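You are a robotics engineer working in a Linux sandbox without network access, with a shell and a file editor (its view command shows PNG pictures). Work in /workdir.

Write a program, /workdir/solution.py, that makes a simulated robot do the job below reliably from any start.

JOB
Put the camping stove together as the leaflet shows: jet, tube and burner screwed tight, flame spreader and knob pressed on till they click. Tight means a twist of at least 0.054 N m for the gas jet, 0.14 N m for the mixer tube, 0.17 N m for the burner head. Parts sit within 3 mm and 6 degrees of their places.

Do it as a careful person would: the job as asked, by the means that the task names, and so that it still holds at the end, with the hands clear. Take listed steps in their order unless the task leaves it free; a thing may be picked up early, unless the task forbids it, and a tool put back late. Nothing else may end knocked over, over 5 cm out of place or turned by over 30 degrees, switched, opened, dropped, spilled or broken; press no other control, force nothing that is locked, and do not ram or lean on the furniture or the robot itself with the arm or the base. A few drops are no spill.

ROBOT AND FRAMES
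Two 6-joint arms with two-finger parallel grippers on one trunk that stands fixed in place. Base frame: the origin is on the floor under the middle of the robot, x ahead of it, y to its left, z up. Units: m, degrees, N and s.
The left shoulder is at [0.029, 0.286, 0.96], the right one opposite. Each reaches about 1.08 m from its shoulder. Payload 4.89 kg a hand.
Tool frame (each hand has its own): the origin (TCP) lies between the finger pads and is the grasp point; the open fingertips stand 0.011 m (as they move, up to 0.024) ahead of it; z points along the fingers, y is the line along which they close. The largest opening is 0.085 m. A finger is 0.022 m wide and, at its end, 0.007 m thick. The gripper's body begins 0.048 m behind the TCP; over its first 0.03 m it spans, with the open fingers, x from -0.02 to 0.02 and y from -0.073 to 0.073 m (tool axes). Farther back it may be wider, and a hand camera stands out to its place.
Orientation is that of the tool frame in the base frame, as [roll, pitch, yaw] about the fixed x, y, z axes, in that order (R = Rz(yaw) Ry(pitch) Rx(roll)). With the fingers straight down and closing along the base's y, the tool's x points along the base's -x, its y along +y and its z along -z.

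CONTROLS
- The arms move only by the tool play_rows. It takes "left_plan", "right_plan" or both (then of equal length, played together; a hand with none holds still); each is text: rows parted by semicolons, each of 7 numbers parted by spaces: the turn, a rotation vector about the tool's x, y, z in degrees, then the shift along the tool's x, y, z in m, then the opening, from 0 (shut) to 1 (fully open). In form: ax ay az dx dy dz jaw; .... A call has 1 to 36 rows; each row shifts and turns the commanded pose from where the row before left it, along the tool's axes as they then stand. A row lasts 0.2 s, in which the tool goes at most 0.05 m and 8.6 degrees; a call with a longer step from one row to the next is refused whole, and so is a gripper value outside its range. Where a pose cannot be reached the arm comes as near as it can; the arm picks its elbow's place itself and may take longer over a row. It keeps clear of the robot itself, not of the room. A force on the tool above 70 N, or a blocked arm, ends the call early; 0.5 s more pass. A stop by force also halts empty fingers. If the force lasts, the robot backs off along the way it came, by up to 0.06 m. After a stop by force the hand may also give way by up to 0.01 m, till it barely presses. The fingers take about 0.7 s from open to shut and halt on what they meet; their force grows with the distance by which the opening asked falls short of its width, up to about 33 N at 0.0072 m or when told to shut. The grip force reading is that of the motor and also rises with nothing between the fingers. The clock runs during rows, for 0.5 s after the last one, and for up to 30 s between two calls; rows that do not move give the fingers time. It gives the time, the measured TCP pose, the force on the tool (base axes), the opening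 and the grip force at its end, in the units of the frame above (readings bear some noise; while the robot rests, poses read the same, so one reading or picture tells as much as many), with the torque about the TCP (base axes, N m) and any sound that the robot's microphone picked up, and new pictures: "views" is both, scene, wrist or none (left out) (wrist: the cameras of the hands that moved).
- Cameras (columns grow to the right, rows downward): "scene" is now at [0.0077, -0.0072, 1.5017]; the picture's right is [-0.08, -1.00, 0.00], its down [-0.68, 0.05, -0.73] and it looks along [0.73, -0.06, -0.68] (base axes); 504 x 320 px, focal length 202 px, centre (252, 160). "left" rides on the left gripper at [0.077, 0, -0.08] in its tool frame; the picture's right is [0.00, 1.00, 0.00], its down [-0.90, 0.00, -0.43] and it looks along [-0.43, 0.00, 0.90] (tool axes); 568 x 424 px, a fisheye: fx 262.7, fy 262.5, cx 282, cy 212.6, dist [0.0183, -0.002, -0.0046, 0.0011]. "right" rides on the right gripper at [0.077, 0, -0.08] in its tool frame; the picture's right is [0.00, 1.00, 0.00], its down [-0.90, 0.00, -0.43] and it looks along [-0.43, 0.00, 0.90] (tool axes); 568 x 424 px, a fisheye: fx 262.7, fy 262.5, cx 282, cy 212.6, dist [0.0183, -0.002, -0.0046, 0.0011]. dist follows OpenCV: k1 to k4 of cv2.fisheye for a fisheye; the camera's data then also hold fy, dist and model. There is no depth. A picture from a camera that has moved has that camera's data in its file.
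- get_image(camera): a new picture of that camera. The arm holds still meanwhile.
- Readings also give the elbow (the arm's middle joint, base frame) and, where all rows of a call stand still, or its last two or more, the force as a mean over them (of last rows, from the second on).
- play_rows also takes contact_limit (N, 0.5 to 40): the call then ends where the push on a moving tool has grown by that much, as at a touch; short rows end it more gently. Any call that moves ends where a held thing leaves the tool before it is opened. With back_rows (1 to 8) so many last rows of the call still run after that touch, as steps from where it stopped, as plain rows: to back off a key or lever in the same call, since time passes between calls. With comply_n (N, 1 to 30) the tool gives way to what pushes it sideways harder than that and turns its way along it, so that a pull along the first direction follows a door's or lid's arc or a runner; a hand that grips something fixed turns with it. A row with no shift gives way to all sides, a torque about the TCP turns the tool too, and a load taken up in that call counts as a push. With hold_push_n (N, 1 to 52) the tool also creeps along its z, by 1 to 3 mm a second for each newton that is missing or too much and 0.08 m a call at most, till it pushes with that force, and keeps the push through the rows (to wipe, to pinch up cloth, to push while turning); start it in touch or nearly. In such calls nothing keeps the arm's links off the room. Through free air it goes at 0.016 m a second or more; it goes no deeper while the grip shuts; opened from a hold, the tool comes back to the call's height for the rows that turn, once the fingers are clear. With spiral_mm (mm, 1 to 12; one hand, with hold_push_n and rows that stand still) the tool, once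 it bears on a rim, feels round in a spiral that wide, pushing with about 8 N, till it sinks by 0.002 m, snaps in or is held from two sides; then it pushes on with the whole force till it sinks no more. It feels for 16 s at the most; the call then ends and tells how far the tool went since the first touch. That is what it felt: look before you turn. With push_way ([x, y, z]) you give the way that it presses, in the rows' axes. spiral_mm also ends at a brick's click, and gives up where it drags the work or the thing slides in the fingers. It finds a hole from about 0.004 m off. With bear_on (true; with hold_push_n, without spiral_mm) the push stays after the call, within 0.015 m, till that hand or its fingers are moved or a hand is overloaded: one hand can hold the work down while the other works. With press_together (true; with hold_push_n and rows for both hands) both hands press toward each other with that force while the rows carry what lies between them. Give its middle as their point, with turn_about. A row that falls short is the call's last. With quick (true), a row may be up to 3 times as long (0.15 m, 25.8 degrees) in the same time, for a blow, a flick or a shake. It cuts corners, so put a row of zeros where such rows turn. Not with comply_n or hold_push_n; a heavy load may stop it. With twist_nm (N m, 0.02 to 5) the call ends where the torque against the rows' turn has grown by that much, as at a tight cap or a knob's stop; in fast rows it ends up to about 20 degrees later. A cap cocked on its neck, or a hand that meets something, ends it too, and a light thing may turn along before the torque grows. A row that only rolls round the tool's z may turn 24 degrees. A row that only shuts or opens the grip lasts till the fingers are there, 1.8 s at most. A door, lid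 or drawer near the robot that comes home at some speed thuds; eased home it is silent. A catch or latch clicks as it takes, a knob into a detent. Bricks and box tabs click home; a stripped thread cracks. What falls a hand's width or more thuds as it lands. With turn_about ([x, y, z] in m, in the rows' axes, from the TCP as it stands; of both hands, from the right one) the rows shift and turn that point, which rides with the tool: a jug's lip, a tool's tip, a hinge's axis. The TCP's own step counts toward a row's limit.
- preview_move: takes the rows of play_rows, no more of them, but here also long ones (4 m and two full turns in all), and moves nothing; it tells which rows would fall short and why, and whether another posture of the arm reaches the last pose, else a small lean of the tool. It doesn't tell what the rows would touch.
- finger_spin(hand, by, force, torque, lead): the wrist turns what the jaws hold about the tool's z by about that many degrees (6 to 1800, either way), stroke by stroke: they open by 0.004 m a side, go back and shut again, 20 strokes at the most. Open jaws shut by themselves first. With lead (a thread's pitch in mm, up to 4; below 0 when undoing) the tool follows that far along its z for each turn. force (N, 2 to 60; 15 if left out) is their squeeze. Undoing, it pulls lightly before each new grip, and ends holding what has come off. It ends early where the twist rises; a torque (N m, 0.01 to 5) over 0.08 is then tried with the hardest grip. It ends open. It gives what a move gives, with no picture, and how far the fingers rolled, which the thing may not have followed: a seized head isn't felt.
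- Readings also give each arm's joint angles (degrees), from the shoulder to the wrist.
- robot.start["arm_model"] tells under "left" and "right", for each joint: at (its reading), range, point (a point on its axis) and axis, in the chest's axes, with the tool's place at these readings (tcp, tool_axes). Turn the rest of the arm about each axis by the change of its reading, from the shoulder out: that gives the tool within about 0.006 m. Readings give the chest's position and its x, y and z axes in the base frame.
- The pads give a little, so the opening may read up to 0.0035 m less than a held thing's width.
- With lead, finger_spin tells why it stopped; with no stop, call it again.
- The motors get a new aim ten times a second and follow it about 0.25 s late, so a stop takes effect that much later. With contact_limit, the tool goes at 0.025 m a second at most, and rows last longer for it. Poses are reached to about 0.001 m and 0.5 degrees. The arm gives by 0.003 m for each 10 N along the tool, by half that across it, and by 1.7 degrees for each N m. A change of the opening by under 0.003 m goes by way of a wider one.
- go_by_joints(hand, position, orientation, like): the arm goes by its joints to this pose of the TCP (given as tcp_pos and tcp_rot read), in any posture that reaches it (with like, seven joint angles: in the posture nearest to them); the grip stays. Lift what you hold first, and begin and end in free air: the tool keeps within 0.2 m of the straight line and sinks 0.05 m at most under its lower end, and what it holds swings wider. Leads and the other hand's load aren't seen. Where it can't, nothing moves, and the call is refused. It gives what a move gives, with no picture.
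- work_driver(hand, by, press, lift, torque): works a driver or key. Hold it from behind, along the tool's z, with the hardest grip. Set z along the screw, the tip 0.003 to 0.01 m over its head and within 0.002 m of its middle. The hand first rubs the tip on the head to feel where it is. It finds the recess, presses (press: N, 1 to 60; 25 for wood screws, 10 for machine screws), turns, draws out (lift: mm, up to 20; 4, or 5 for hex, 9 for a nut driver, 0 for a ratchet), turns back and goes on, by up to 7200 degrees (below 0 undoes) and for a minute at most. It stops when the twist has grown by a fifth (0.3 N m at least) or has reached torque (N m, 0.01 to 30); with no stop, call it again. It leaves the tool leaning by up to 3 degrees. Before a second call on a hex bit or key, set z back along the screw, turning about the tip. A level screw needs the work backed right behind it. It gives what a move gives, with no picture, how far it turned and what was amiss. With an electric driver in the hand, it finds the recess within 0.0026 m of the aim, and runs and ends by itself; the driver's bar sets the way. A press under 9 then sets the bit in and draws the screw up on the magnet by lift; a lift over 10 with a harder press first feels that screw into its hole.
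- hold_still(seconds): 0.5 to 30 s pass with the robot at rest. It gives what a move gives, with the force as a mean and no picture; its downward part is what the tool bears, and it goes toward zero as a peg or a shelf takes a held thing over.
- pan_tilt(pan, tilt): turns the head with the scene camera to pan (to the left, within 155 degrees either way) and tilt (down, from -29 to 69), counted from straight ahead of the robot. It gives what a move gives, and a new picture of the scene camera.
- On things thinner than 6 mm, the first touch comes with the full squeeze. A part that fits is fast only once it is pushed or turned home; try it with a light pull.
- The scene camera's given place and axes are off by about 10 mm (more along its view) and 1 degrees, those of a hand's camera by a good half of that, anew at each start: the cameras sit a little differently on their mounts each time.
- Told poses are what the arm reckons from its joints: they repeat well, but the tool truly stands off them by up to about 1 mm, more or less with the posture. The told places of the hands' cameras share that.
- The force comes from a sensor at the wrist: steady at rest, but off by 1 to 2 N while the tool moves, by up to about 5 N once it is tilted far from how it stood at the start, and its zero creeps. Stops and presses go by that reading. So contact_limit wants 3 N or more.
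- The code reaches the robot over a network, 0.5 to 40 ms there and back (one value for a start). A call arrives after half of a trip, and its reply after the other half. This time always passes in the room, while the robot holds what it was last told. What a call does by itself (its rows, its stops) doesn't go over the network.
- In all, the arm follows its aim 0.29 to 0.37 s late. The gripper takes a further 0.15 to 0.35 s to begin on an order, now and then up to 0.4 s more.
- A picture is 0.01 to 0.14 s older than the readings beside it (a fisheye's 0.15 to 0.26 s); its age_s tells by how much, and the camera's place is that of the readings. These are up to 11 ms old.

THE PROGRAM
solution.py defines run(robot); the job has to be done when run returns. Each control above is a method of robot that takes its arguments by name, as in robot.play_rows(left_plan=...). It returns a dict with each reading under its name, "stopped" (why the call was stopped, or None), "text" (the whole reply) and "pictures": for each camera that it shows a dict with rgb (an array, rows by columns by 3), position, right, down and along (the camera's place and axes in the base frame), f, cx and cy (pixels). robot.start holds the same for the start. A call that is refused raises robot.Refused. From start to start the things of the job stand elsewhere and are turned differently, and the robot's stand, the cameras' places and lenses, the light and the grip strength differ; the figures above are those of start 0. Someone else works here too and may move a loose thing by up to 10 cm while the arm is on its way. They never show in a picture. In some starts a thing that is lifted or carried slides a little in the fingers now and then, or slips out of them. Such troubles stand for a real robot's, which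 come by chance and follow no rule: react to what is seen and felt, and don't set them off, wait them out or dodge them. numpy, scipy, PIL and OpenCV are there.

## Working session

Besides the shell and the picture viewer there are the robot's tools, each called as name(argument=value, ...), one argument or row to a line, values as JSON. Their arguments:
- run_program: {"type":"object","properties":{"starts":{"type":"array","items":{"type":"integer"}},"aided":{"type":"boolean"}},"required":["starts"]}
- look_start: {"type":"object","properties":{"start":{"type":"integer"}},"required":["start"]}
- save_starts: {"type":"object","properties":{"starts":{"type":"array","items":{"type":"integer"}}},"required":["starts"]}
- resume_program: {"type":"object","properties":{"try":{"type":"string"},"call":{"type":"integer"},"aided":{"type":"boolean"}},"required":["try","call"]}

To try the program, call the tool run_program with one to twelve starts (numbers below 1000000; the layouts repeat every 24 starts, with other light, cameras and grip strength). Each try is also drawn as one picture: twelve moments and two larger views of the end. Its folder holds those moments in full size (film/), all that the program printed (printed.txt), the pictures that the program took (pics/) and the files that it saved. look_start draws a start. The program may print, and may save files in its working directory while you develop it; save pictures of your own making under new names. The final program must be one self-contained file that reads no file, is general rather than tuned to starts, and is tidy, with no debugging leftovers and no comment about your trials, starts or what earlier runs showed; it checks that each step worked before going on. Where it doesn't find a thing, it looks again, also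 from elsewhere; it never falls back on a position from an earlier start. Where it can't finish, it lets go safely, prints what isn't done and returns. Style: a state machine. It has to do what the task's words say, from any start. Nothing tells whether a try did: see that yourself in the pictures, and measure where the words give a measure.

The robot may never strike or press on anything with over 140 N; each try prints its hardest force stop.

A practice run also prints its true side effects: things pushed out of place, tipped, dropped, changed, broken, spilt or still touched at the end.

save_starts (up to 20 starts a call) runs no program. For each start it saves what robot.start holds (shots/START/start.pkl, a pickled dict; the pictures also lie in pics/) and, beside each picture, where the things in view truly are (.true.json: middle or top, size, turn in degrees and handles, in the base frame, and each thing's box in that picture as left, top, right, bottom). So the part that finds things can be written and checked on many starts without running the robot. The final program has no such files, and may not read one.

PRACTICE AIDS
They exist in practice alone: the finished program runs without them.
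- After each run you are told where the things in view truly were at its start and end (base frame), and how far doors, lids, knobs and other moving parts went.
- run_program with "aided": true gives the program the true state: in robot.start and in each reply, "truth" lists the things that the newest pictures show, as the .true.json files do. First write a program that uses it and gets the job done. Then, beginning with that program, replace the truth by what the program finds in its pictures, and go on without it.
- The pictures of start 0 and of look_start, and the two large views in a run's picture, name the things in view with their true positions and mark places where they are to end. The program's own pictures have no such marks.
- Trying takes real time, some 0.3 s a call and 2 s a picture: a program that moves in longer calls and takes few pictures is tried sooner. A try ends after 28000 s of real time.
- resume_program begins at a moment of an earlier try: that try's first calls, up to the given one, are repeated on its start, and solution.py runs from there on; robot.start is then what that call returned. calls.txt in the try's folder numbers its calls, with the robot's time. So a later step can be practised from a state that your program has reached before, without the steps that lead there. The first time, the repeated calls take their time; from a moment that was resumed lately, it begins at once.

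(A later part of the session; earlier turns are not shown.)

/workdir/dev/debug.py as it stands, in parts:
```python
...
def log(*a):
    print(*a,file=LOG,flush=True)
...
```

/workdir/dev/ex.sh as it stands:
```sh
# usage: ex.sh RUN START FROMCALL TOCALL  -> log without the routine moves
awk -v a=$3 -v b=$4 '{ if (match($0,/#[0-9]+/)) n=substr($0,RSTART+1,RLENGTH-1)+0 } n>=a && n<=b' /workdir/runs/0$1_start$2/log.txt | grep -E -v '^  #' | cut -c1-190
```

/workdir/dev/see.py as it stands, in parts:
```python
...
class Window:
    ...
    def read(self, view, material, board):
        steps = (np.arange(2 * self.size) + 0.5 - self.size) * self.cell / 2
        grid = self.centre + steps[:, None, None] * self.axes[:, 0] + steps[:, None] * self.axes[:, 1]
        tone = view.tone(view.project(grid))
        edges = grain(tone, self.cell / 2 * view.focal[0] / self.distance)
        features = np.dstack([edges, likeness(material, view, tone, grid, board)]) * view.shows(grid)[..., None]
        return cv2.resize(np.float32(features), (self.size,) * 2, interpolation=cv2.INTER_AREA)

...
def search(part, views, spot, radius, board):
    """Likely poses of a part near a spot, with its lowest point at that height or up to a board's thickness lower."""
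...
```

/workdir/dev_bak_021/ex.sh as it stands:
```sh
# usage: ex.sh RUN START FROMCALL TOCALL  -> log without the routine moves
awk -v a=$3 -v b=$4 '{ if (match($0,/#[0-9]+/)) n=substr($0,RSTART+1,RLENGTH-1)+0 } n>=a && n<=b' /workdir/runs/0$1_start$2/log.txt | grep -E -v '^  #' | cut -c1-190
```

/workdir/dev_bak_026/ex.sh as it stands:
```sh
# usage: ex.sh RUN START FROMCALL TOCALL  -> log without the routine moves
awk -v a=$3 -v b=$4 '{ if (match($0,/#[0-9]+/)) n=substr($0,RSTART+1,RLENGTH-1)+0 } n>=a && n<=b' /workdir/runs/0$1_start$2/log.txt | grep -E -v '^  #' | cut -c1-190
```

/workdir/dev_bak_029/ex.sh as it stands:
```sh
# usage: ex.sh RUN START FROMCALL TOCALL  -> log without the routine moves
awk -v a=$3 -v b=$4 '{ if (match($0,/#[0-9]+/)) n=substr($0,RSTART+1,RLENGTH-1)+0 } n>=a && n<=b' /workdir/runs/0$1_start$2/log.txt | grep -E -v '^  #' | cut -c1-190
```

View /tmp/a.png

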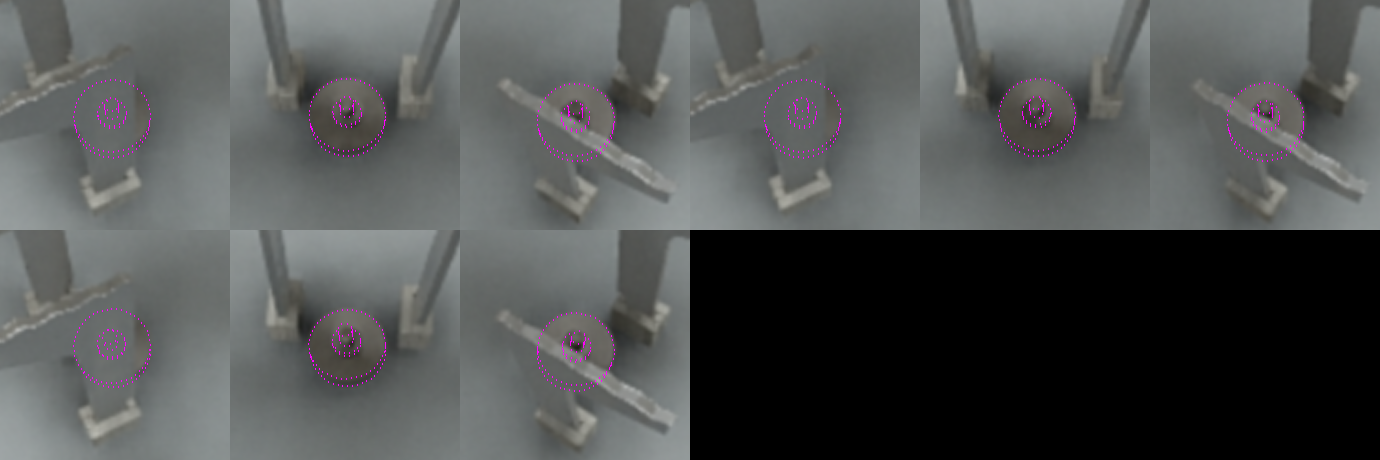

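```bash
cd /workdir/dev; sh ex.sh 29 21 556 900 | head -24; grep -n "TROUBLE screw" ../runs/029_start21/log.txt; n=$(grep -n "TROUBLE screw" ../runs/029_start21/log.txt | head -1 | cut -d: -f1); sed -n "$((n-45)),$((n))p" ../runs/029_start21/log.txt | cut -c1-200
```

```text
@insert #556 mixer tube left
  stove [779.98 -49.87 751.69] yaw -0.2 share 0.38 ([0.774, -0.05, 0.77], -90.0)
  LOWER mixer tube offset [0. 0. 0.] miss [ 0.16 -0.23 -0.63] push [0.1 0.3 1.6] aimed 4.0
@check #568 mixer tube left
  stove [779.77 -50.29 751.56] yaw -0.3 share 0.35 ([0.774, -0.051, 0.77], -90.0)
  seated True [[0.78, -0.051, 0.807], 0, [0.784, 0.83]]
@screw #575 mixer tube left
  strokes ('left', 0, -154, np.int64(300), np.float64(0.034))
TROUBLE screw the mixer tube is not in the hand
@recover #845 mixer tube left
@survey #848 mixer tube left
  stove [768.93 -29.93 751.24] yaw 4.0 share 0.34 ([0.763, -0.031, 0.77], -86.0)
  found [775.06 -49.71 751.59] llar[862 124 757]t0 knob[ 616 -126  748]t0 uard[615 136 748]t0 head[ 687 -274  765]t0 ader[ 610 -233  750]t0 tube[769 -32 804]t8
  stove [768.72 -29.88 751.17] yaw 4.1 share 0.32 ([0.763, -0.031, 0.77], -86.0)
  seated True [[0.769, -0.03, 0.804], 0, [0.781, 0.827]]
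  cpu 55
@choose #884 mixer tube right
@check #884 mixer tube right
  stove [768.59 -29.85 751.23] yaw 4.1 share 0.31 ([0.763, -0.031, 0.77], -86.0)
  seated True [[0.769, -0.03, 0.804], 0, [0.781, 0.827]]
@screw #891 mixer tube right
  strokes ('right', 0, -75, np.int64(240), np.float64(0.034))
846:TROUBLE screw the mixer tube is not in the hand
  #801 L 1808.5 n3 hold=15.5 p=0.7808,-0.0529,0.8077 r=180.0,0.6,148.9 F=0.5,3.1,15.0 Tz=0.16 w=0.0217  
  #802 L 1809.7 n3 hold=15.5 p=0.781,-0.053,0.8077 r=179.9,0.7,145.7 F=0.8,2.9,15.1 Tz=0.16 w=0.0217  
  #803 L 1811.0 n3 hold=15.5 p=0.781,-0.053,0.8077 r=179.9,0.6,142.7 F=0.6,3.2,14.9 Tz=0.16 w=0.022  
  #804 L 1812.2 n3 hold=15.5 p=0.7808,-0.0529,0.8077 r=179.9,0.8,139.9 F=0.5,2.9,14.7 Tz=0.14 w=0.022  
  #805 L 1813.5 n3 hold=15.5 p=0.7808,-0.0529,0.8077 r=179.8,0.5,136.6 F=1.5,4.8,15.5 Tz=0.1 w=0.022  
  #806 L 1814.7 n3 hold=15.5 p=0.7805,-0.0526,0.8077 r=179.9,0.8,133.7 F=0.8,4.8,16.5 Tz=0.1 w=0.022  
  #807 L 1815.9 n3 hold=15.5 p=0.7807,-0.0527,0.8077 r=179.8,0.6,130.8 F=4.1,3.5,14.3 Tz=0.08 w=0.022  
  #808 L 1817.2 n15 twis=0.08 hold=4 p=0.7795,-0.0526,0.808 r=180.0,0.6,115.6 F=0.3,-1.9,1.2 Tz=-0.16 w=0.0211 stopped in row 3 (left hand): the torque grew by the amount asked 
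  #809 L 1818.4 n3 hold=15.5 p=0.7797,-0.0526,0.8079 r=-180.0,0.9,113.3 F=-2.8,-1.8,16.5 Tz=0.06 w=0.0211  
  #810 L 1819.7 n3 hold=15.5 p=0.78,-0.0527,0.8079 r=180.0,0.9,110.1 F=-3.3,-1.9,16.6 Tz=0.16 w=0.0217  
  #811 L 1820.9 n3 hold=15.5 p=0.78,-0.0525,0.8079 r=179.8,1.1,107.2 F=-0.1,-2.5,16.8 Tz=0.14 w=0.0217  
  #812 L 1822.2 n3 hold=15.5 p=0.7803,-0.0529,0.8078 r=179.9,0.6,104.5 F=0.0,-0.5,16.7 Tz=0.14 w=0.0217  
  #813 L 1823.4 n3 hold=15.5 p=0.7805,-0.0531,0.8078 r=-180.0,0.8,101.5 F=-0.7,-3.2,15.8 Tz=0.19 w=0.0217  
  #814 L 1824.6 n3 hold=15.5 p=0.7806,-0.0532,0.8078 r=179.8,0.8,98.3 F=1.9,-4.0,15.4 Tz=0.16 w=0.0217  
  #815 L 1825.9 n3 hold=15.5 p=0.7807,-0.0528,0.8078 r=179.8,0.7,95.2 F=3.4,-1.1,15.4 Tz=0.12 w=0.022  
  #816 L 1827.1 n3 hold=15.5 p=0.7809,-0.0522,0.8079 r=179.8,0.8,92.3 F=2.4,-0.1,15.6 Tz=0.1 w=0.022  
  #817 L 1828.4 n3 hold=15.5 p=0.781,-0.0519,0.8078 r=179.8,0.8,89.6 F=2.9,1.1,15.6 Tz=0.13 w=0.022  
  #818 L 1829.6 n3 hold=15.5 p=0.7812,-0.0517,0.8075 r=179.8,0.7,86.5 F=3.3,1.3,16.3 Tz=0.12 w=0.022  
  #819 L 1830.8 n3 hold=15.5 p=0.7814,-0.0517,0.8075 r=179.7,0.7,83.2 F=3.0,2.8,16.0 Tz=0.06 w=0.022  
  #820 L 1831.7 n9 twis=0.08 hold=4 p=0.7815,-0.052,0.8078 r=179.9,0.6,82.2 F=1.1,-1.9,1.7 Tz=-0.16 w=0.0217 stopped in row 2 (left hand): the torque grew by the amount asked 
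  #821 L 1832.9 n3 hold=15.5 p=0.7817,-0.0522,0.8076 r=179.8,0.8,79.6 F=-2.7,0.6,14.6 Tz=0.02 w=0.0217  
  #822 L 1834.2 n3 hold=15.5 p=0.7817,-0.0525,0.8078 r=179.7,1.0,76.6 F=-3.7,-1.0,16.9 Tz=0.07 w=0.0217  
  #823 L 1835.4 n3 hold=15.5 p=0.7818,-0.0527,0.8078 r=179.7,0.9,73.5 F=-2.6,-1.9,15.1 Tz=0.07 w=0.0217  
  #824 L 1836.6 n3 hold=15.5 p=0.7819,-0.0527,0.8079 r=179.6,1.0,70.6 F=0.1,-3.2,16.1 Tz=0.02 w=0.0217  
  #825 L 1837.9 n3 hold=15.5 p=0.782,-0.053,0.8079 r=179.5,0.8,67.5 F=0.0,-1.2,17.0 Tz=0.09 w=0.0211  
  #826 L 1839.1 n3 hold=15.5 p=0.7821,-0.053,0.8079 r=179.5,0.9,64.6 F=0.7,-1.2,16.2 Tz=0.08 w=0.0211  
  #827 L 1840.4 n3 hold=15.5 p=0.7821,-0.0534,0.8079 r=179.5,0.8,61.7 F=1.0,-3.0,16.1 Tz=0.17 w=0.0211  
  #828 L 1841.6 n3 hold=15.5 p=0.7821,-0.0535,0.8078 r=179.4,0.9,59.1 F=0.9,-3.3,14.2 Tz=0.18 w=0.0211  
  #829 L 1842.9 n3 hold=15.5 p=0.7823,-0.0534,0.8078 r=179.4,0.6,55.8 F=0.8,-2.6,16.1 Tz=0.14 w=0.0217  
  #830 L 1844.1 n3 hold=15.5 p=0.7826,-0.0532,0.8078 r=179.4,0.6,52.9 F=1.4,-0.9,15.8 Tz=0.16 w=0.0217  
  #831 L 1845.3 n3 hold=15.5 p=0.7829,-0.053,0.8077 r=179.4,0.6,50.0 F=4.7,-1.6,15.7 Tz=0.17 w=0.022  
  #832 L 1846.6 n3 hold=15.5 p=0.7832,-0.053,0.8077 r=179.5,0.6,46.9 F=4.5,-0.3,15.1 Tz=0.14 w=0.022  
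  #833 L 1847.8 n3 hold=15.5 p=0.7833,-0.0533,0.8077 r=179.6,0.6,43.6 F=3.7,-2.3,15.3 Tz=0.1 w=0.022  
  #834 L 1850.0 n5 twis=0.08 hold=4 p=0.7794,-0.0557,0.8081 r=179.8,0.5,15.4 F=0.6,-1.4,0.9 Tz=-0.13 w=0.0217 stopped in row 5 (left hand): the torque grew by the amount asked 
  #835 L 1851.2 n3 hold=15.5 p=0.7794,-0.0558,0.8079 r=179.8,0.3,12.8 F=-3.6,0.8,16.2 Tz=0.12 w=0.0217  
  #836 L 1852.5 n3 hold=15.5 p=0.7795,-0.0558,0.8078 r=179.8,0.1,10.0 F=1.4,-0.3,14.3 Tz=0.17 w=0.0217  
  #837 L 1853.3 n1  p=0.7796,-0.0558,0.8078 r=179.9,0.4,9.9 F=0.2,-0.4,12.9 Tz=0.13 w=0.0217  
  #838 L 1855.0 n1  p=0.7796,-0.0558,0.8078 r=179.9,0.4,9.9 F=1.0,-0.5,0.1 Tz=-0.04 w=0.0341  
  #839 L 1863.0 n36  p=0.7765,-0.0532,0.8023 r=179.9,0.0,-50.7 F=4.6,-1.8,1.6 Tz=-0.08 w=0.0347  
  #840 L 1865.0 n7  p=0.7778,-0.0509,0.8481 r=179.7,0.3,-50.9 F=0.7,-0.6,0.2 Tz=-0.03 w=0.0341  
  #841 L 1866.3 n3  p=0.7787,-0.0512,0.849 r=179.7,0.3,-50.9 F=0.5,-1.0,0.3 Tz=-0.03 w=0.0341  
  #842 L 1867.5 n3  p=0.7797,-0.0512,0.8499 r=179.7,0.3,-50.9 F=0.8,-0.9,-0.4 Tz=-0.03 w=0.0341  
  #843 L 1868.8 n3  p=0.7798,-0.0507,0.8491 r=179.7,0.3,-50.9 F=0.5,-1.6,0.3 Tz=-0.02 w=0.0341  
  #844 L 1870.8 n7 cont=7 p=0.779,-0.0505,0.8216 r=179.7,0.3,-50.9 F=1.2,-1.2,0.3 Tz=0.0 w=0.0341  
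  #845 L 1872.3 n1  p=0.7789,-0.0505,0.8214 r=179.7,0.3,-50.4 F=0.5,-0.9,1.3 Tz=-0.01 w=0.0139  
TROUBLE screw the mixer tube is not in the hand
```

```bash
cd /workdir/dev; awk '{ if (match($0,/#[0-9]+/)) n=substr($0,RSTART+1,RLENGTH-1)+0 } n>=575 && n<=640' ../runs/029_start21/log.txt | sed 's/stopped in row [0-9]* (.* hand): the torque grew by the amount asked/TW/' | cut -c1-125; echo; awk '{ if (match($0,/#[0-9]+/)) n=substr($0,RSTART+1,RLENGTH-1)+0 } n>=891 && n<=935' ../runs/029_start21/log.txt | sed 's/stopped in row [0-9]* (.* hand): the torque grew by the amount asked/TW/' | cut -c1-125 | head -36
```

```text
@screw #575 mixer tube left
  strokes ('left', 0, -154, np.int64(300), np.float64(0.034))
  #576 L 1464.3 n36  p=0.7791,-0.051,0.8559 r=-179.6,0.1,-50.4 F=0.1,-0.9,1.1 Tz=-0.01 w=0.0341  
  #577 L 1465.2 n1  p=0.7791,-0.051,0.856 r=-179.6,0.1,-50.4 F=-0.1,-1.1,1.0 Tz=-0.01 w=0.0341  
  #578 L 1466.4 n3  p=0.779,-0.0507,0.8519 r=-179.6,0.1,-50.4 F=0.4,-0.3,0.8 Tz=-0.02 w=0.0341  
  #579 L 1467.7 n3  p=0.7792,-0.051,0.853 r=-179.6,0.1,-50.4 F=0.0,-0.6,0.8 Tz=-0.01 w=0.0341  
  #580 L 1469.7 n7 cont=7 p=0.7795,-0.051,0.825 r=-179.7,0.1,-50.4 F=-0.3,-0.4,1.3 Tz=-0.02 w=0.0341  
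  #581 L 1471.6 n1  p=0.7795,-0.051,0.8252 r=-179.6,0.1,-50.4 F=0.3,-0.2,1.1 Tz=-0.01 w=0.0217  
  #582 L 1480.9 n36 twis=0.08 hold=4 p=0.7793,-0.0507,0.8238 r=-180.0,-0.3,9.8 F=-0.7,-2.9,4.2 Tz=0.02 w=0.0211  
  #583 L 1481.7 n1  p=0.7793,-0.0507,0.8238 r=180.0,-0.3,9.7 F=0.7,-0.8,1.7 Tz=-0.03 w=0.0211  
  #584 L 1483.0 n1  p=0.7795,-0.0496,0.8239 r=180.0,-0.3,9.7 F=0.4,-0.3,1.4 Tz=-0.01 w=0.0335  
  #585 L 1490.8 n36  p=0.7812,-0.0509,0.824 r=-179.9,-0.3,-50.3 F=0.4,-0.5,0.9 Tz=0.0 w=0.0335  
  #586 L 1492.0 n3  p=0.7801,-0.0518,0.824 r=-179.9,-0.3,-50.4 F=0.9,-0.3,0.6 Tz=-0.02 w=0.0335  
  #587 L 1493.3 n3  p=0.7791,-0.0511,0.8244 r=-179.9,-0.3,-50.4 F=0.4,-0.2,1.1 Tz=-0.02 w=0.0335  
  #588 L 1496.2 n1  p=0.7793,-0.0505,0.8233 r=179.9,0.1,-50.3 F=0.1,0.0,1.0 Tz=0.02 w=0.0211  
  #589 L 1504.1 n36 twis=0.08 hold=4 p=0.7789,-0.051,0.8224 r=-179.8,-0.2,9.7 F=0.3,0.6,3.2 Tz=0.01 w=0.0211  
  #590 L 1505.8 n1  p=0.7789,-0.051,0.8224 r=-179.7,-0.2,9.8 F=0.3,2.4,3.3 Tz=-0.06 w=0.0211  
  #591 L 1507.0 n1  p=0.7791,-0.0509,0.8211 r=-179.7,-0.2,9.8 F=0.2,-0.1,1.2 Tz=-0.02 w=0.0341  
  #592 L 1514.9 n36  p=0.7788,-0.0514,0.8219 r=-179.7,-0.3,-50.1 F=0.4,-0.3,1.1 Tz=-0.01 w=0.0341  
  #593 L 1516.1 n3  p=0.7786,-0.0516,0.823 r=179.6,-0.1,-50.2 F=0.3,-0.8,0.2 Tz=-0.02 w=0.0341  
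  #594 L 1517.4 n3  p=0.7799,-0.051,0.823 r=179.6,-0.1,-50.2 F=0.3,-0.7,0.9 Tz=-0.01 w=0.0341  
  #595 L 1518.6 n3  p=0.779,-0.0508,0.8229 r=179.6,-0.1,-50.2 F=0.6,-0.6,1.0 Tz=-0.02 w=0.0341  
  #596 L 1519.8 n3  p=0.779,-0.0508,0.8228 r=179.6,-0.1,-50.2 F=0.3,-1.2,0.7 Tz=-0.01 w=0.0341  
  #597 L 1521.9 n1  p=0.7792,-0.0513,0.8231 r=179.7,-0.1,-50.1 F=0.6,-0.8,1.1 Tz=-0.01 w=0.022  
  #598 L 1529.9 n36 twis=0.08 hold=4 p=0.7792,-0.0513,0.8219 r=179.9,0.0,9.6 F=4.1,-1.4,3.6 Tz=0.02 w=0.022  
  #599 L 1530.7 n1  p=0.7792,-0.0514,0.8219 r=179.9,0.1,9.7 F=1.0,-0.8,1.8 Tz=-0.04 w=0.022  
  #600 L 1531.9 n1  p=0.7781,-0.0511,0.822 r=179.9,0.1,9.7 F=0.8,-0.9,1.4 Tz=-0.02 w=0.0344  
  #601 L 1539.8 n36  p=0.7792,-0.0499,0.8218 r=179.8,-0.2,-50.2 F=-0.1,-0.4,0.6 Tz=-0.03 w=0.0344  
  #602 L 1541.0 n3  p=0.78,-0.0512,0.8219 r=179.8,-0.2,-50.3 F=-0.4,-0.4,1.0 Tz=-0.01 w=0.0344  
  #603 L 1542.3 n3  p=0.7789,-0.0509,0.8219 r=179.8,-0.2,-50.4 F=0.0,-0.7,1.1 Tz=-0.03 w=0.0344  
  #604 L 1543.5 n3  p=0.7789,-0.0509,0.8218 r=179.8,-0.2,-50.4 F=0.4,-1.0,1.5 Tz=-0.03 w=0.0344  
  #605 L 1544.8 n3  p=0.7801,-0.0512,0.8228 r=179.8,-0.2,-50.4 F=0.2,-0.6,0.4 Tz=-0.02 w=0.0344  
  #606 L 1546.8 n1  p=0.7797,-0.0515,0.8229 r=179.7,-0.2,-50.4 F=-0.1,-3.6,0.7 Tz=-0.01 w=0.0211  
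  #607 L 1551.8 n36 twis=0.08 hold=4 p=0.7789,-0.0504,0.8223 r=-179.7,0.1,136.6 F=0.3,-1.0,1.1 Tz=-0.18 w=0.0211 TW 
  #608 L 1553.1 n3 hold=15.5 p=0.7794,-0.0509,0.8198 r=-179.8,0.4,134.1 F=-1.6,0.1,13.5 Tz=0.01 w=0.0211  
  #609 L 1554.3 n3 hold=15.5 p=0.7794,-0.051,0.8178 r=-179.7,0.2,131.1 F=0.3,-0.5,12.7 Tz=0.04 w=0.0217  
  #610 L 1555.6 n3 hold=15.5 p=0.7795,-0.0509,0.8157 r=-179.9,0.4,128.2 F=0.0,-0.9,13.4 Tz=0.04 w=0.0217  
  #611 L 1556.8 n3 hold=15.5 p=0.7797,-0.0512,0.814 r=-179.8,0.3,125.1 F=-0.3,-0.4,14.1 Tz=0.03 w=0.0217  
  #612 L 1558.1 n3 hold=15.5 p=0.7795,-0.0511,0.8127 r=-179.7,0.1,122.2 F=0.0,-0.6,15.2 Tz=0.04 w=0.0217  
  #613 L 1559.3 n3 hold=15.5 p=0.7796,-0.0509,0.8117 r=-179.8,0.3,119.1 F=-0.2,-0.2,13.0 Tz=0.08 w=0.0217  
  #614 L 1560.6 n3 hold=15.5 p=0.7794,-0.0513,0.8088 r=-179.7,0.1,116.3 F=0.5,-0.8,12.3 Tz=0.07 w=0.0217  
  #615 L 1561.8 n3 hold=15.5 p=0.7793,-0.0513,0.8078 r=-179.8,0.2,113.2 F=0.1,0.0,13.5 Tz=0.15 w=0.022  
  #616 L 1563.0 n3 hold=15.5 p=0.7794,-0.0513,0.8078 r=-179.7,0.0,110.4 F=-0.6,-0.3,15.1 Tz=0.17 w=0.022  
  #617 L 1564.3 n3 hold=15.5 p=0.7793,-0.0513,0.8077 r=-179.8,0.2,107.3 F=-1.0,-0.3,15.5 Tz=0.21 w=0.022  
  #618 L 1565.5 n3 hold=15.5 p=0.7793,-0.0513,0.8077 r=-179.7,0.2,104.5 F=-0.5,-2.0,15.7 Tz=0.19 w=0.022  
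  #619 L 1566.8 n3 hold=15.5 p=0.7794,-0.0516,0.8077 r=-179.8,0.4,101.1 F=-0.7,-2.4,15.4 Tz=0.12 w=0.022  
  #620 L 1568.0 n3 hold=15.5 p=0.7797,-0.0518,0.8077 r=-179.7,0.4,98.1 F=-0.6,-2.3,15.2 Tz=0.13 w=0.022  
  #621 L 1569.2 n3 hold=15.5 p=0.7796,-0.052,0.8077 r=-179.7,0.4,95.2 F=-1.3,-1.9,16.7 Tz=0.09 w=0.022  
  #622 L 1570.7 n11 twis=0.08 hold=4 p=0.7799,-0.0498,0.8081 r=-179.8,0.0,72.9 F=-0.3,0.0,2.5 Tz=-0.13 w=0.0211 TW 
  #623 L 1572.0 n3 hold=15.5 p=0.7799,-0.0499,0.808 r=-180.0,0.0,70.7 F=-2.7,1.1,13.9 Tz=0.12 w=0.0208  
  #624 L 1573.2 n3 hold=15.5 p=0.7799,-0.05,0.808 r=179.9,0.1,67.7 F=-3.3,-1.3,14.0 Tz=0.19 w=0.0211  
  #625 L 1574.5 n3 hold=15.5 p=0.78,-0.0502,0.808 r=179.9,-0.2,64.8 F=-3.9,-0.8,15.5 Tz=0.21 w=0.0211  
  #626 L 1575.7 n3 hold=15.5 p=0.78,-0.0502,0.8079 r=179.9,0.0,61.5 F=-4.1,-1.2,15.8 Tz=0.18 w=0.0211  
  #627 L 1576.9 n3 hold=15.5 p=0.7797,-0.0504,0.8078 r=-180.0,-0.2,58.7 F=-4.0,-1.3,15.4 Tz=0.18 w=0.0217  
  #628 L 1578.2 n3 hold=15.5 p=0.7796,-0.0505,0.8078 r=179.9,0.1,55.4 F=-3.9,-0.7,15.7 Tz=0.17 w=0.0217  
  #629 L 1579.4 n3 hold=15.5 p=0.7796,-0.0506,0.8078 r=179.9,0.1,52.6 F=-6.3,-0.4,15.8 Tz=0.13 w=0.022  
  #630 L 1580.7 n3 hold=15.5 p=0.7799,-0.051,0.8077 r=-179.7,0.0,49.4 F=-7.2,0.4,13.9 Tz=0.14 w=0.022  
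  #631 L 1581.9 n3 hold=15.5 p=0.7797,-0.0513,0.8077 r=-179.9,0.1,46.4 F=-7.4,-0.4,15.6 Tz=0.12 w=0.022  
  #632 L 1583.2 n3 hold=15.5 p=0.78,-0.0509,0.8077 r=180.0,0.2,43.4 F=-5.8,-1.1,16.4 Tz=0.06 w=0.022  
  #633 L 1584.0 n4 twis=0.08 hold=4 p=0.7799,-0.051,0.8079 r=-179.8,-0.1,42.4 F=-0.5,-0.7,2.2 Tz=-0.2 w=0.022 TW 
  #634 L 1585.2 n3 hold=15.5 p=0.7801,-0.0509,0.8078 r=-180.0,-0.1,40.0 F=-3.4,1.1,15.2 Tz=0.05 w=0.0217  
  #635 L 1586.5 n3 hold=15.5 p=0.7798,-0.051,0.8077 r=179.9,-0.2,37.0 F=-4.5,0.9,15.3 Tz=0.06 w=0.0217  
  #636 L 1587.7 n3 hold=15.5 p=0.7797,-0.0511,0.8077 r=-180.0,-0.1,33.8 F=-4.1,1.3,15.8 Tz=0.05 w=0.0211  
  #637 L 1588.9 n3 hold=15.5 p=0.7797,-0.0512,0.8078 r=179.9,-0.2,30.9 F=-3.7,1.1,15.4 Tz=0.06 w=0.0208  
  #638 L 1590.2 n3 hold=15.5 p=0.7799,-0.0511,0.8078 r=180.0,-0.1,27.9 F=-3.4,1.4,15.4 Tz=0.1 w=0.0211  
  #639 L 1591.4 n3 hold=15.5 p=0.7798,-0.0511,0.8078 r=179.9,-0.2,25.1 F=-4.3,1.1,15.6 Tz=0.15 w=0.0211  
  #640 L 1592.7 n3 hold=15.5 p=0.7799,-0.0511,0.8078 r=180.0,-0.2,22.0 F=-3.7,1.0,15.3 Tz=0.17 w=0.0217  

@screw #891 mixer tube right
  strokes ('right', 0, -75, np.int64(240), np.float64(0.034))
  #892 R 1982.7 n10  p=0.7694,-0.0291,0.8571 r=179.9,-0.2,-85.9 F=-1.3,-0.9,0.3 Tz=0.04 w=0.0344  
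  #893 R 1984.0 n3  p=0.7695,-0.0291,0.8497 r=179.8,-0.2,-85.9 F=-1.3,-1.0,0.4 Tz=0.03 w=0.0344  
  #894 R 1985.2 n3  p=0.7696,-0.0292,0.851 r=179.9,-0.2,-85.9 F=-1.3,-1.1,0.1 Tz=0.03 w=0.0344  
  #895 R 1986.5 n3  p=0.7687,-0.0288,0.85 r=179.9,-0.2,-85.9 F=-0.8,-1.3,-0.2 Tz=0.04 w=0.0344  
  #896 R 1987.7 n3  p=0.7687,-0.0288,0.85 r=179.9,-0.2,-85.9 F=-0.9,-1.1,0.0 Tz=0.02 w=0.0344  
  #897 R 1989.8 n7 cont=7 p=0.7688,-0.0294,0.8223 r=179.9,-0.2,-85.9 F=-1.3,-1.2,0.1 Tz=0.04 w=0.0344  
  #898 R 1991.6 n1  p=0.769,-0.0294,0.8224 r=179.9,-0.2,-85.9 F=-1.6,-1.2,0.0 Tz=0.03 w=0.022  
  #899 R 1992.5 n29 twis=0.08 hold=4 p=0.769,-0.0295,0.8222 r=179.9,-0.2,-87.2 F=-1.4,-1.0,0.2 Tz=-0.11 w=0.022 TW 
  #900 R 1993.7 n3 hold=15.5 p=0.7689,-0.0296,0.8179 r=-180.0,-0.2,-89.8 F=-3.2,-1.8,10.3 Tz=0.0 w=0.0217  
  #901 R 1995.0 n3 hold=15.5 p=0.7688,-0.0292,0.8164 r=-179.9,-0.1,-93.0 F=-4.2,-2.2,12.6 Tz=0.0 w=0.0217  
  #902 R 1996.2 n3 hold=15.5 p=0.7689,-0.0287,0.814 r=-179.7,-0.1,-95.8 F=-5.0,-2.8,13.2 Tz=0.0 w=0.0217  
  #903 R 1997.4 n3 hold=15.5 p=0.769,-0.0289,0.8127 r=-179.9,-0.2,-98.9 F=-3.7,-0.3,13.5 Tz=0.02 w=0.0217  
  #904 R 1998.7 n3 hold=15.5 p=0.769,-0.029,0.8094 r=-179.8,0.0,-101.8 F=-3.5,-0.2,11.8 Tz=-0.02 w=0.0217  
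  #905 R 1999.9 n3 hold=15.5 p=0.769,-0.0288,0.8086 r=-179.9,0.0,-104.7 F=-4.2,-0.8,14.6 Tz=0.09 w=0.0211  
  #906 R 2001.2 n3 hold=15.5 p=0.769,-0.0289,0.8086 r=-179.8,-0.3,-107.4 F=-4.4,-0.7,15.4 Tz=0.17 w=0.0211  
  #907 R 2002.4 n3 hold=15.5 p=0.7689,-0.0292,0.8086 r=-179.8,0.0,-110.3 F=-4.4,-1.2,15.2 Tz=0.21 w=0.0211  
  #908 R 2003.7 n3 hold=15.5 p=0.7691,-0.0288,0.8086 r=-179.9,-0.1,-113.5 F=-4.1,-0.7,15.2 Tz=0.23 w=0.0211  
  #909 R 2004.9 n3 hold=15.5 p=0.7691,-0.029,0.8085 r=-179.9,-0.1,-116.6 F=-5.2,-0.9,17.2 Tz=0.16 w=0.0217  
  #910 R 2006.2 n3 hold=15.5 p=0.769,-0.0292,0.8085 r=-179.8,0.1,-119.2 F=-4.7,-1.2,15.1 Tz=0.25 w=0.0217  
  #911 R 2007.4 n3 hold=15.5 p=0.7693,-0.0287,0.8085 r=-179.7,-0.3,-122.5 F=-4.2,-2.0,15.4 Tz=0.19 w=0.022  
  #912 R 2008.6 n3 hold=15.5 p=0.7695,-0.0285,0.8085 r=-179.8,0.0,-125.3 F=-3.4,-0.1,15.2 Tz=0.18 w=0.022  
  #913 R 2009.9 n3 hold=15.5 p=0.7697,-0.0284,0.8084 r=-179.7,-0.2,-128.7 F=-3.4,-0.1,15.2 Tz=0.15 w=0.022  
  #914 R 2011.1 n3 hold=15.5 p=0.7698,-0.0283,0.8084 r=-179.7,0.1,-131.4 F=-0.5,-0.7,14.5 Tz=0.15 w=0.022  
  #915 R 2012.3 n3 hold=15.5 p=0.7699,-0.0284,0.8084 r=-179.9,0.0,-134.6 F=-1.4,-0.9,15.1 Tz=0.11 w=0.0217  
  #916 R 2013.2 n23 twis=0.08 hold=4 p=0.77,-0.0284,0.8086 r=-179.8,-0.1,-136.0 F=-0.8,-0.8,1.0 Tz=-0.16 w=0.0217 TW 
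  #917 R 2014.4 n3 hold=15.5 p=0.77,-0.0284,0.8084 r=-179.8,0.0,-138.3 F=-5.1,-3.2,15.8 Tz=0.06 w=0.0217  
  #918 R 2015.7 n3 hold=15.5 p=0.7706,-0.0283,0.8086 r=-179.8,0.1,-141.3 F=-3.5,-2.1,15.3 Tz=0.08 w=0.0211  
  #919 R 2016.9 n3 hold=15.5 p=0.7707,-0.0284,0.8086 r=-179.9,0.2,-144.2 F=-3.7,-1.0,15.2 Tz=0.1 w=0.0208  
  #920 R 2018.1 n3 hold=15.5 p=0.7709,-0.0284,0.8086 r=-179.9,0.0,-147.1 F=-3.6,-1.0,15.3 Tz=0.06 w=0.0211  
  #921 R 2019.4 n3 hold=15.5 p=0.771,-0.0284,0.8086 r=-179.8,0.1,-150.0 F=-4.1,-0.7,15.4 Tz=0.21 w=0.0211  
  #922 R 2020.6 n3 hold=15.5 p=0.7711,-0.0285,0.8086 r=-179.8,0.1,-153.0 F=-3.9,-0.7,15.3 Tz=0.23 w=0.0217  
  #923 R 2021.9 n3 hold=15.5 p=0.7711,-0.0284,0.8085 r=-179.8,0.1,-156.0 F=-3.5,-0.9,15.1 Tz=0.21 w=0.0217  
  #924 R 2023.1 n3 hold=15.5 p=0.7712,-0.0284,0.8084 r=-179.8,0.1,-159.1 F=-3.6,-0.9,15.2 Tz=0.23 w=0.0217  
  #925 R 2024.3 n3 hold=15.5 p=0.7714,-0.0285,0.8084 r=180.0,0.4,-161.8 F=-3.6,-0.5,15.3 Tz=0.23 w=0.0217  
```

```bash
cd /workdir/dev; cat > g14.py <<'EOF'
import re,glob,os
for d in sorted(glob.glob('/workdir/runs/02[145679]_start*')):
    L=open(d+'/log.txt').read().split('\n'); cur=None; out=[]
    for l in L+['@end']:
        if l.startswith('@'):
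            if cur and cur['rows']:
                r=cur['rows']; out.append(f"{cur['p'][:4]} n{len(r):3d} dz{(r[0][0]-min(x[0] for x in r))*1000:4.1f} T{max(x[1] for x in r):.2f}")
            cur=dict(p=l.split()[3],rows=[]) if l.startswith('@screw') else None
        elif cur and ' n3 hold=' in l:
            cur['rows'].append((float(re.search(r'p=\S+,\S+,(\S+)',l)[1]),float(re.search(r'Tz=(\S+)',l)[1])))
    if out: print(os.path.basename(d),' | '.join(out))
EOF
python g14.py
```

```text
021_start26 jet n  7 dz 0.4 T0.15 | tube n 22 dz14.2 T0.24 | head n  7 dz 0.2 T0.34
021_start28 jet n  3 dz 0.4 T0.15 | tube n 22 dz12.9 T0.27 | head n 19 dz 2.7 T0.26
021_start3 jet n  5 dz 0.2 T0.13 | tube n 13 dz 3.9 T0.25 | head n  7 dz 0.2 T0.27
021_start32 jet n 13 dz 1.8 T0.14 | tube n 24 dz14.5 T0.26 | head n 12 dz 1.6 T0.32
021_start46 jet n  3 dz 0.2 T0.17 | tube n  7 dz 0.7 T0.26 | head n  9 dz 0.0 T0.36
021_start7 jet n 14 dz 2.0 T0.13 | tube n 10 dz10.3 T0.20 | head n 17 dz 2.0 T0.29
024_start29 jet n  5 dz 0.3 T0.23 | tube n  4 dz 0.2 T0.21 | head n 18 dz 0.4 T0.31
024_start30 jet n  1 dz 0.0 T0.09 | tube n  6 dz 0.5 T0.23 | head n  9 dz 0.4 T0.27
024_start33 jet n  7 dz 0.2 T0.18 | tube n 12 dz 4.4 T0.26 | head n  9 dz 0.1 T0.29
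024_start34 jet n  3 dz 0.1 T0.09 | tube n 16 dz12.4 T0.25 | head n  9 dz 0.2 T0.32
024_start36 jet n  5 dz 0.2 T0.13 | tube n 18 dz11.8 T0.25 | head n  8 dz 0.9 T0.32
024_start37 jet n  5 dz 0.6 T0.13 | tube n 11 dz12.2 T0.25 | head n 11 dz 0.5 T0.35
025_start38 jet n  2 dz 0.0 T0.11 | tube n  7 dz 0.8 T0.26 | head n 10 dz 0.9 T0.28
025_start39 jet n  6 dz 0.3 T0.19 | tube n  7 dz 1.1 T0.25 | head n 10 dz 0.2 T0.33
025_start41 jet n 10 dz 2.2 T0.18 | tube n  7 dz 0.7 T0.23 | head n  9 dz 0.5 T0.34
025_start42 jet n 20 dz 3.4 T0.13 | tube n 17 dz10.7 T0.23 | head n 12 dz 2.0 T0.34
025_start44 jet n 15 dz 2.9 T0.14 | tube n 12 dz13.1 T0.20 | head n  9 dz 0.6 T0.28
025_start45 jet n  5 dz 0.4 T0.10 | tube n 13 dz12.1 T0.23 | head n 10 dz 0.9 T0.33
026_start47 jet n  3 dz 0.0 T0.11 | tube n  4 dz 0.5 T0.28 | head n  8 dz 0.3 T0.29
026_start50 jet n  5 dz 0.3 T0.13 | tube n 10 dz 9.7 T0.24 | head n  8 dz 0.5 T0.32
026_start52 jet n  5 dz 0.1 T0.11 | tube n 19 dz12.0 T0.21 | head n 10 dz 2.0 T0.27
026_start56 jet n  6 dz 0.4 T0.17 | tube n 29 dz11.6 T0.27 | head n  7 dz 0.8 T0.34
026_start61 jet n  5 dz 0.0 T0.14 | tube n 12 dz 4.4 T0.25 | head n 11 dz 0.9 T0.35
026_start70 jet n  5 dz 0.1 T0.23 | tube n  6 dz 0.5 T0.23 | head n 10 dz 0.0 T0.34
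029_start0 jet n  6 dz 0.3 T0.18 | tube n 27 dz14.1 T0.27 | head n  9 dz 1.0 T0.37
029_start12 jet n 20 dz 2.1 T0.14 | tube n 11 dz13.1 T0.27 | head n  8 dz 0.8 T0.29
029_start15 jet n  1 dz 0.0 T0.05 | jet n  5 dz 0.1 T0.15 | tube n  4 dz 0.3 T0.30 | head n 21 dz 2.4 T0.36
029_start18 jet n 64 dz 2.4 T0.10 | tube n399 dz12.1 T0.23 | tube n 53 dz12.9 T0.24 | head n  7 dz 2.8 T0.20
029_start21 jet n  3 dz 0.1 T0.09 | tube n198 dz12.3 T0.21 | tube n 98 dz 9.7 T0.26 | head n  6 dz 1.5 T0.29
029_start6 jet n 13 dz 1.2 T0.12 | tube n 11 dz 2.9 T0.25 | head n  9 dz 0.1 T0.32
```

```bash
cd /workdir; cd dev; for a in "26 56" "21 32"; do set -- $a; awk '/^@screw.*tube/{f=1} /^@check/{f=0} f' ../runs/0$1_start$2/log.txt | grep -E "hold=15|TW|torque grew" | sed -E 's/.*p=[^,]*,[^,]*,([^ ]*) r=[^,]*,[^,]*,([^ ]*) F=([^ ]*) Tz=([^ ]*) w=([^ ]*).*/\1 \2 \3 \4 \5/' | paste - - -; echo; done
```

```text
0.822 175.4 1.3,0.8,0.4 -0.07 0.022	0.8198 172.5 0.8,-1.0,12.0 -0.05 0.0216	0.8178 169.7 0.4,-0.9,13.6 -0.05 0.0212
0.8173 166.5 -0.3,-0.8,14.0 0.06 0.0212	0.8168 163.7 0.3,-1.2,15.4 0.05 0.0212	0.8167 160.7 -0.8,-1.1,14.7 0.1 0.0212
0.8165 157.8 0.7,-1.2,15.5 0.1 0.0212	0.8164 154.9 -0.1,-0.9,14.9 0.12 0.0212	0.8161 152.0 0.0,-1.0,15.4 0.16 0.0216
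0.816 149.0 -0.2,-1.1,15.5 0.17 0.0216	0.8159 145.9 -0.5,-1.1,15.1 0.2 0.0216	0.8147 142.8 0.7,-0.6,13.7 0.15 0.0216
0.8137 139.7 -0.6,-0.6,13.7 0.17 0.0216	0.8123 136.8 0.5,-0.9,13.3 0.19 0.0216	0.8115 133.9 0.4,-0.8,13.5 0.16 0.0216
0.8105 130.8 0.2,-0.8,15.4 0.13 0.0216	0.8094 127.8 0.2,-1.1,15.0 0.13 0.022	0.8082 124.9 -2.5,-1.0,14.0 0.11 0.022
0.8083 123.9 0.2,0.3,1.4 -0.1 0.022	0.8082 121.4 -3.2,-1.8,16.0 0.14 0.022	0.8083 118.4 -2.8,-2.1,15.8 0.14 0.022
0.8082 115.2 -3.9,-3.2,13.9 0.21 0.022	0.8082 112.5 -3.6,-2.9,14.5 0.21 0.022	0.8082 109.2 -3.2,-3.2,15.9 0.22 0.0216
0.8082 106.4 -4.0,-3.8,16.5 0.21 0.0216	0.8082 103.4 -4.4,-3.2,16.2 0.17 0.0216	0.8082 100.1 -4.5,-3.6,16.1 0.17 0.0216
0.8083 97.0 -4.6,-2.8,16.0 0.16 0.0216	0.8083 94.0 -4.3,-3.1,16.3 0.1 0.0216	0.8085 92.5 1.2,0.7,-0.3 -0.21 0.0212
0.8083 90.3 -4.4,-1.0,16.2 0.23 0.0212	0.8083 87.2 -7.6,-1.2,15.0 0.27 0.0212	

0.8223 179.4 -0.2,0.6,-0.4 -0.09 0.022	0.822 177.2 -4.7,-2.1,16.5 0.04 0.022	0.8213 174.2 -3.7,-0.7,14.1 0.09 0.022
0.8205 171.3 -0.6,0.0,14.6 0.05 0.022	0.8197 168.0 -4.8,-1.6,14.9 0.01 0.0216	0.8189 165.0 -0.5,0.2,15.1 -0.01 0.0216
0.8185 161.9 -1.3,0.0,14.7 0.08 0.0212	0.8182 159.1 -1.7,-0.1,13.5 0.12 0.0212	0.8179 156.2 -1.9,-0.2,14.6 0.12 0.0212
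0.8178 153.3 -0.9,-0.5,14.7 0.16 0.0212	0.8177 150.4 -1.6,-0.6,14.7 0.19 0.0216	0.8172 147.6 -1.7,-0.9,13.8 0.23 0.0216
0.8167 144.2 -0.1,-0.1,14.6 0.08 0.0216	0.8163 143.1 0.1,0.8,-1.1 -0.19 0.0216	0.8153 141.0 -4.8,-0.6,15.7 0.09 0.0216
0.8144 138.3 -3.2,-1.5,14.0 0.16 0.0216	0.8135 135.4 -3.3,-1.5,14.3 0.15 0.0216	0.8126 132.2 -3.9,-1.1,15.3 0.17 0.0216
0.8119 129.5 -3.4,-1.3,14.3 0.19 0.0216	0.811 126.3 0.2,-0.1,13.9 0.16 0.0216	0.8103 123.2 -3.6,-0.6,14.7 0.13 0.022
0.8092 120.1 -3.4,-0.9,15.2 0.1 0.022	0.8082 117.1 -1.7,-0.4,12.9 0.1 0.022	0.8076 104.4 1.1,0.5,0.1 -0.19 0.0216
0.8075 102.5 -4.1,-0.7,16.6 0.15 0.0212	0.8075 99.6 -2.9,-1.1,15.0 0.23 0.0212	0.8075 96.5 -3.1,-1.7,16.1 0.26 0.0212
```

```bash
cd /workdir/dev; f() { awk -v p="^@screw.*$3" '$0~p{f=1} /^@(check|recover)/{f=0} f' ../runs/0$1_start$2/log.txt | sed -E 's/stopped in row [0-9]* \(.* hand\): the torque grew by the amount asked/TW/' | grep -B1 -E "hold=" | grep -v '^--' | sed -E 's/ *#([0-9]*) . [0-9.]* (n[0-9]*) (.*) p=[^,]*,[^,]*,([^ ]*) r=([^ ]*) F=([^ ]*) Tz=([^ ]*) w=([^ ]*)/\1 \2 \4 \5 F\6 T\7 \8/' | tail -$4 | paste - - | column -t -s $'\t'; echo; }; f 29 15 jet 30; f 24 30 jet 6; f 24 34 jet 8; f 29 18 jet 74; f 29 18 head 10
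```

```text
bash: column: command not found
bash: column: command not found
bash: column: command not found
bash: column: command not found
bash: column: command not found
```

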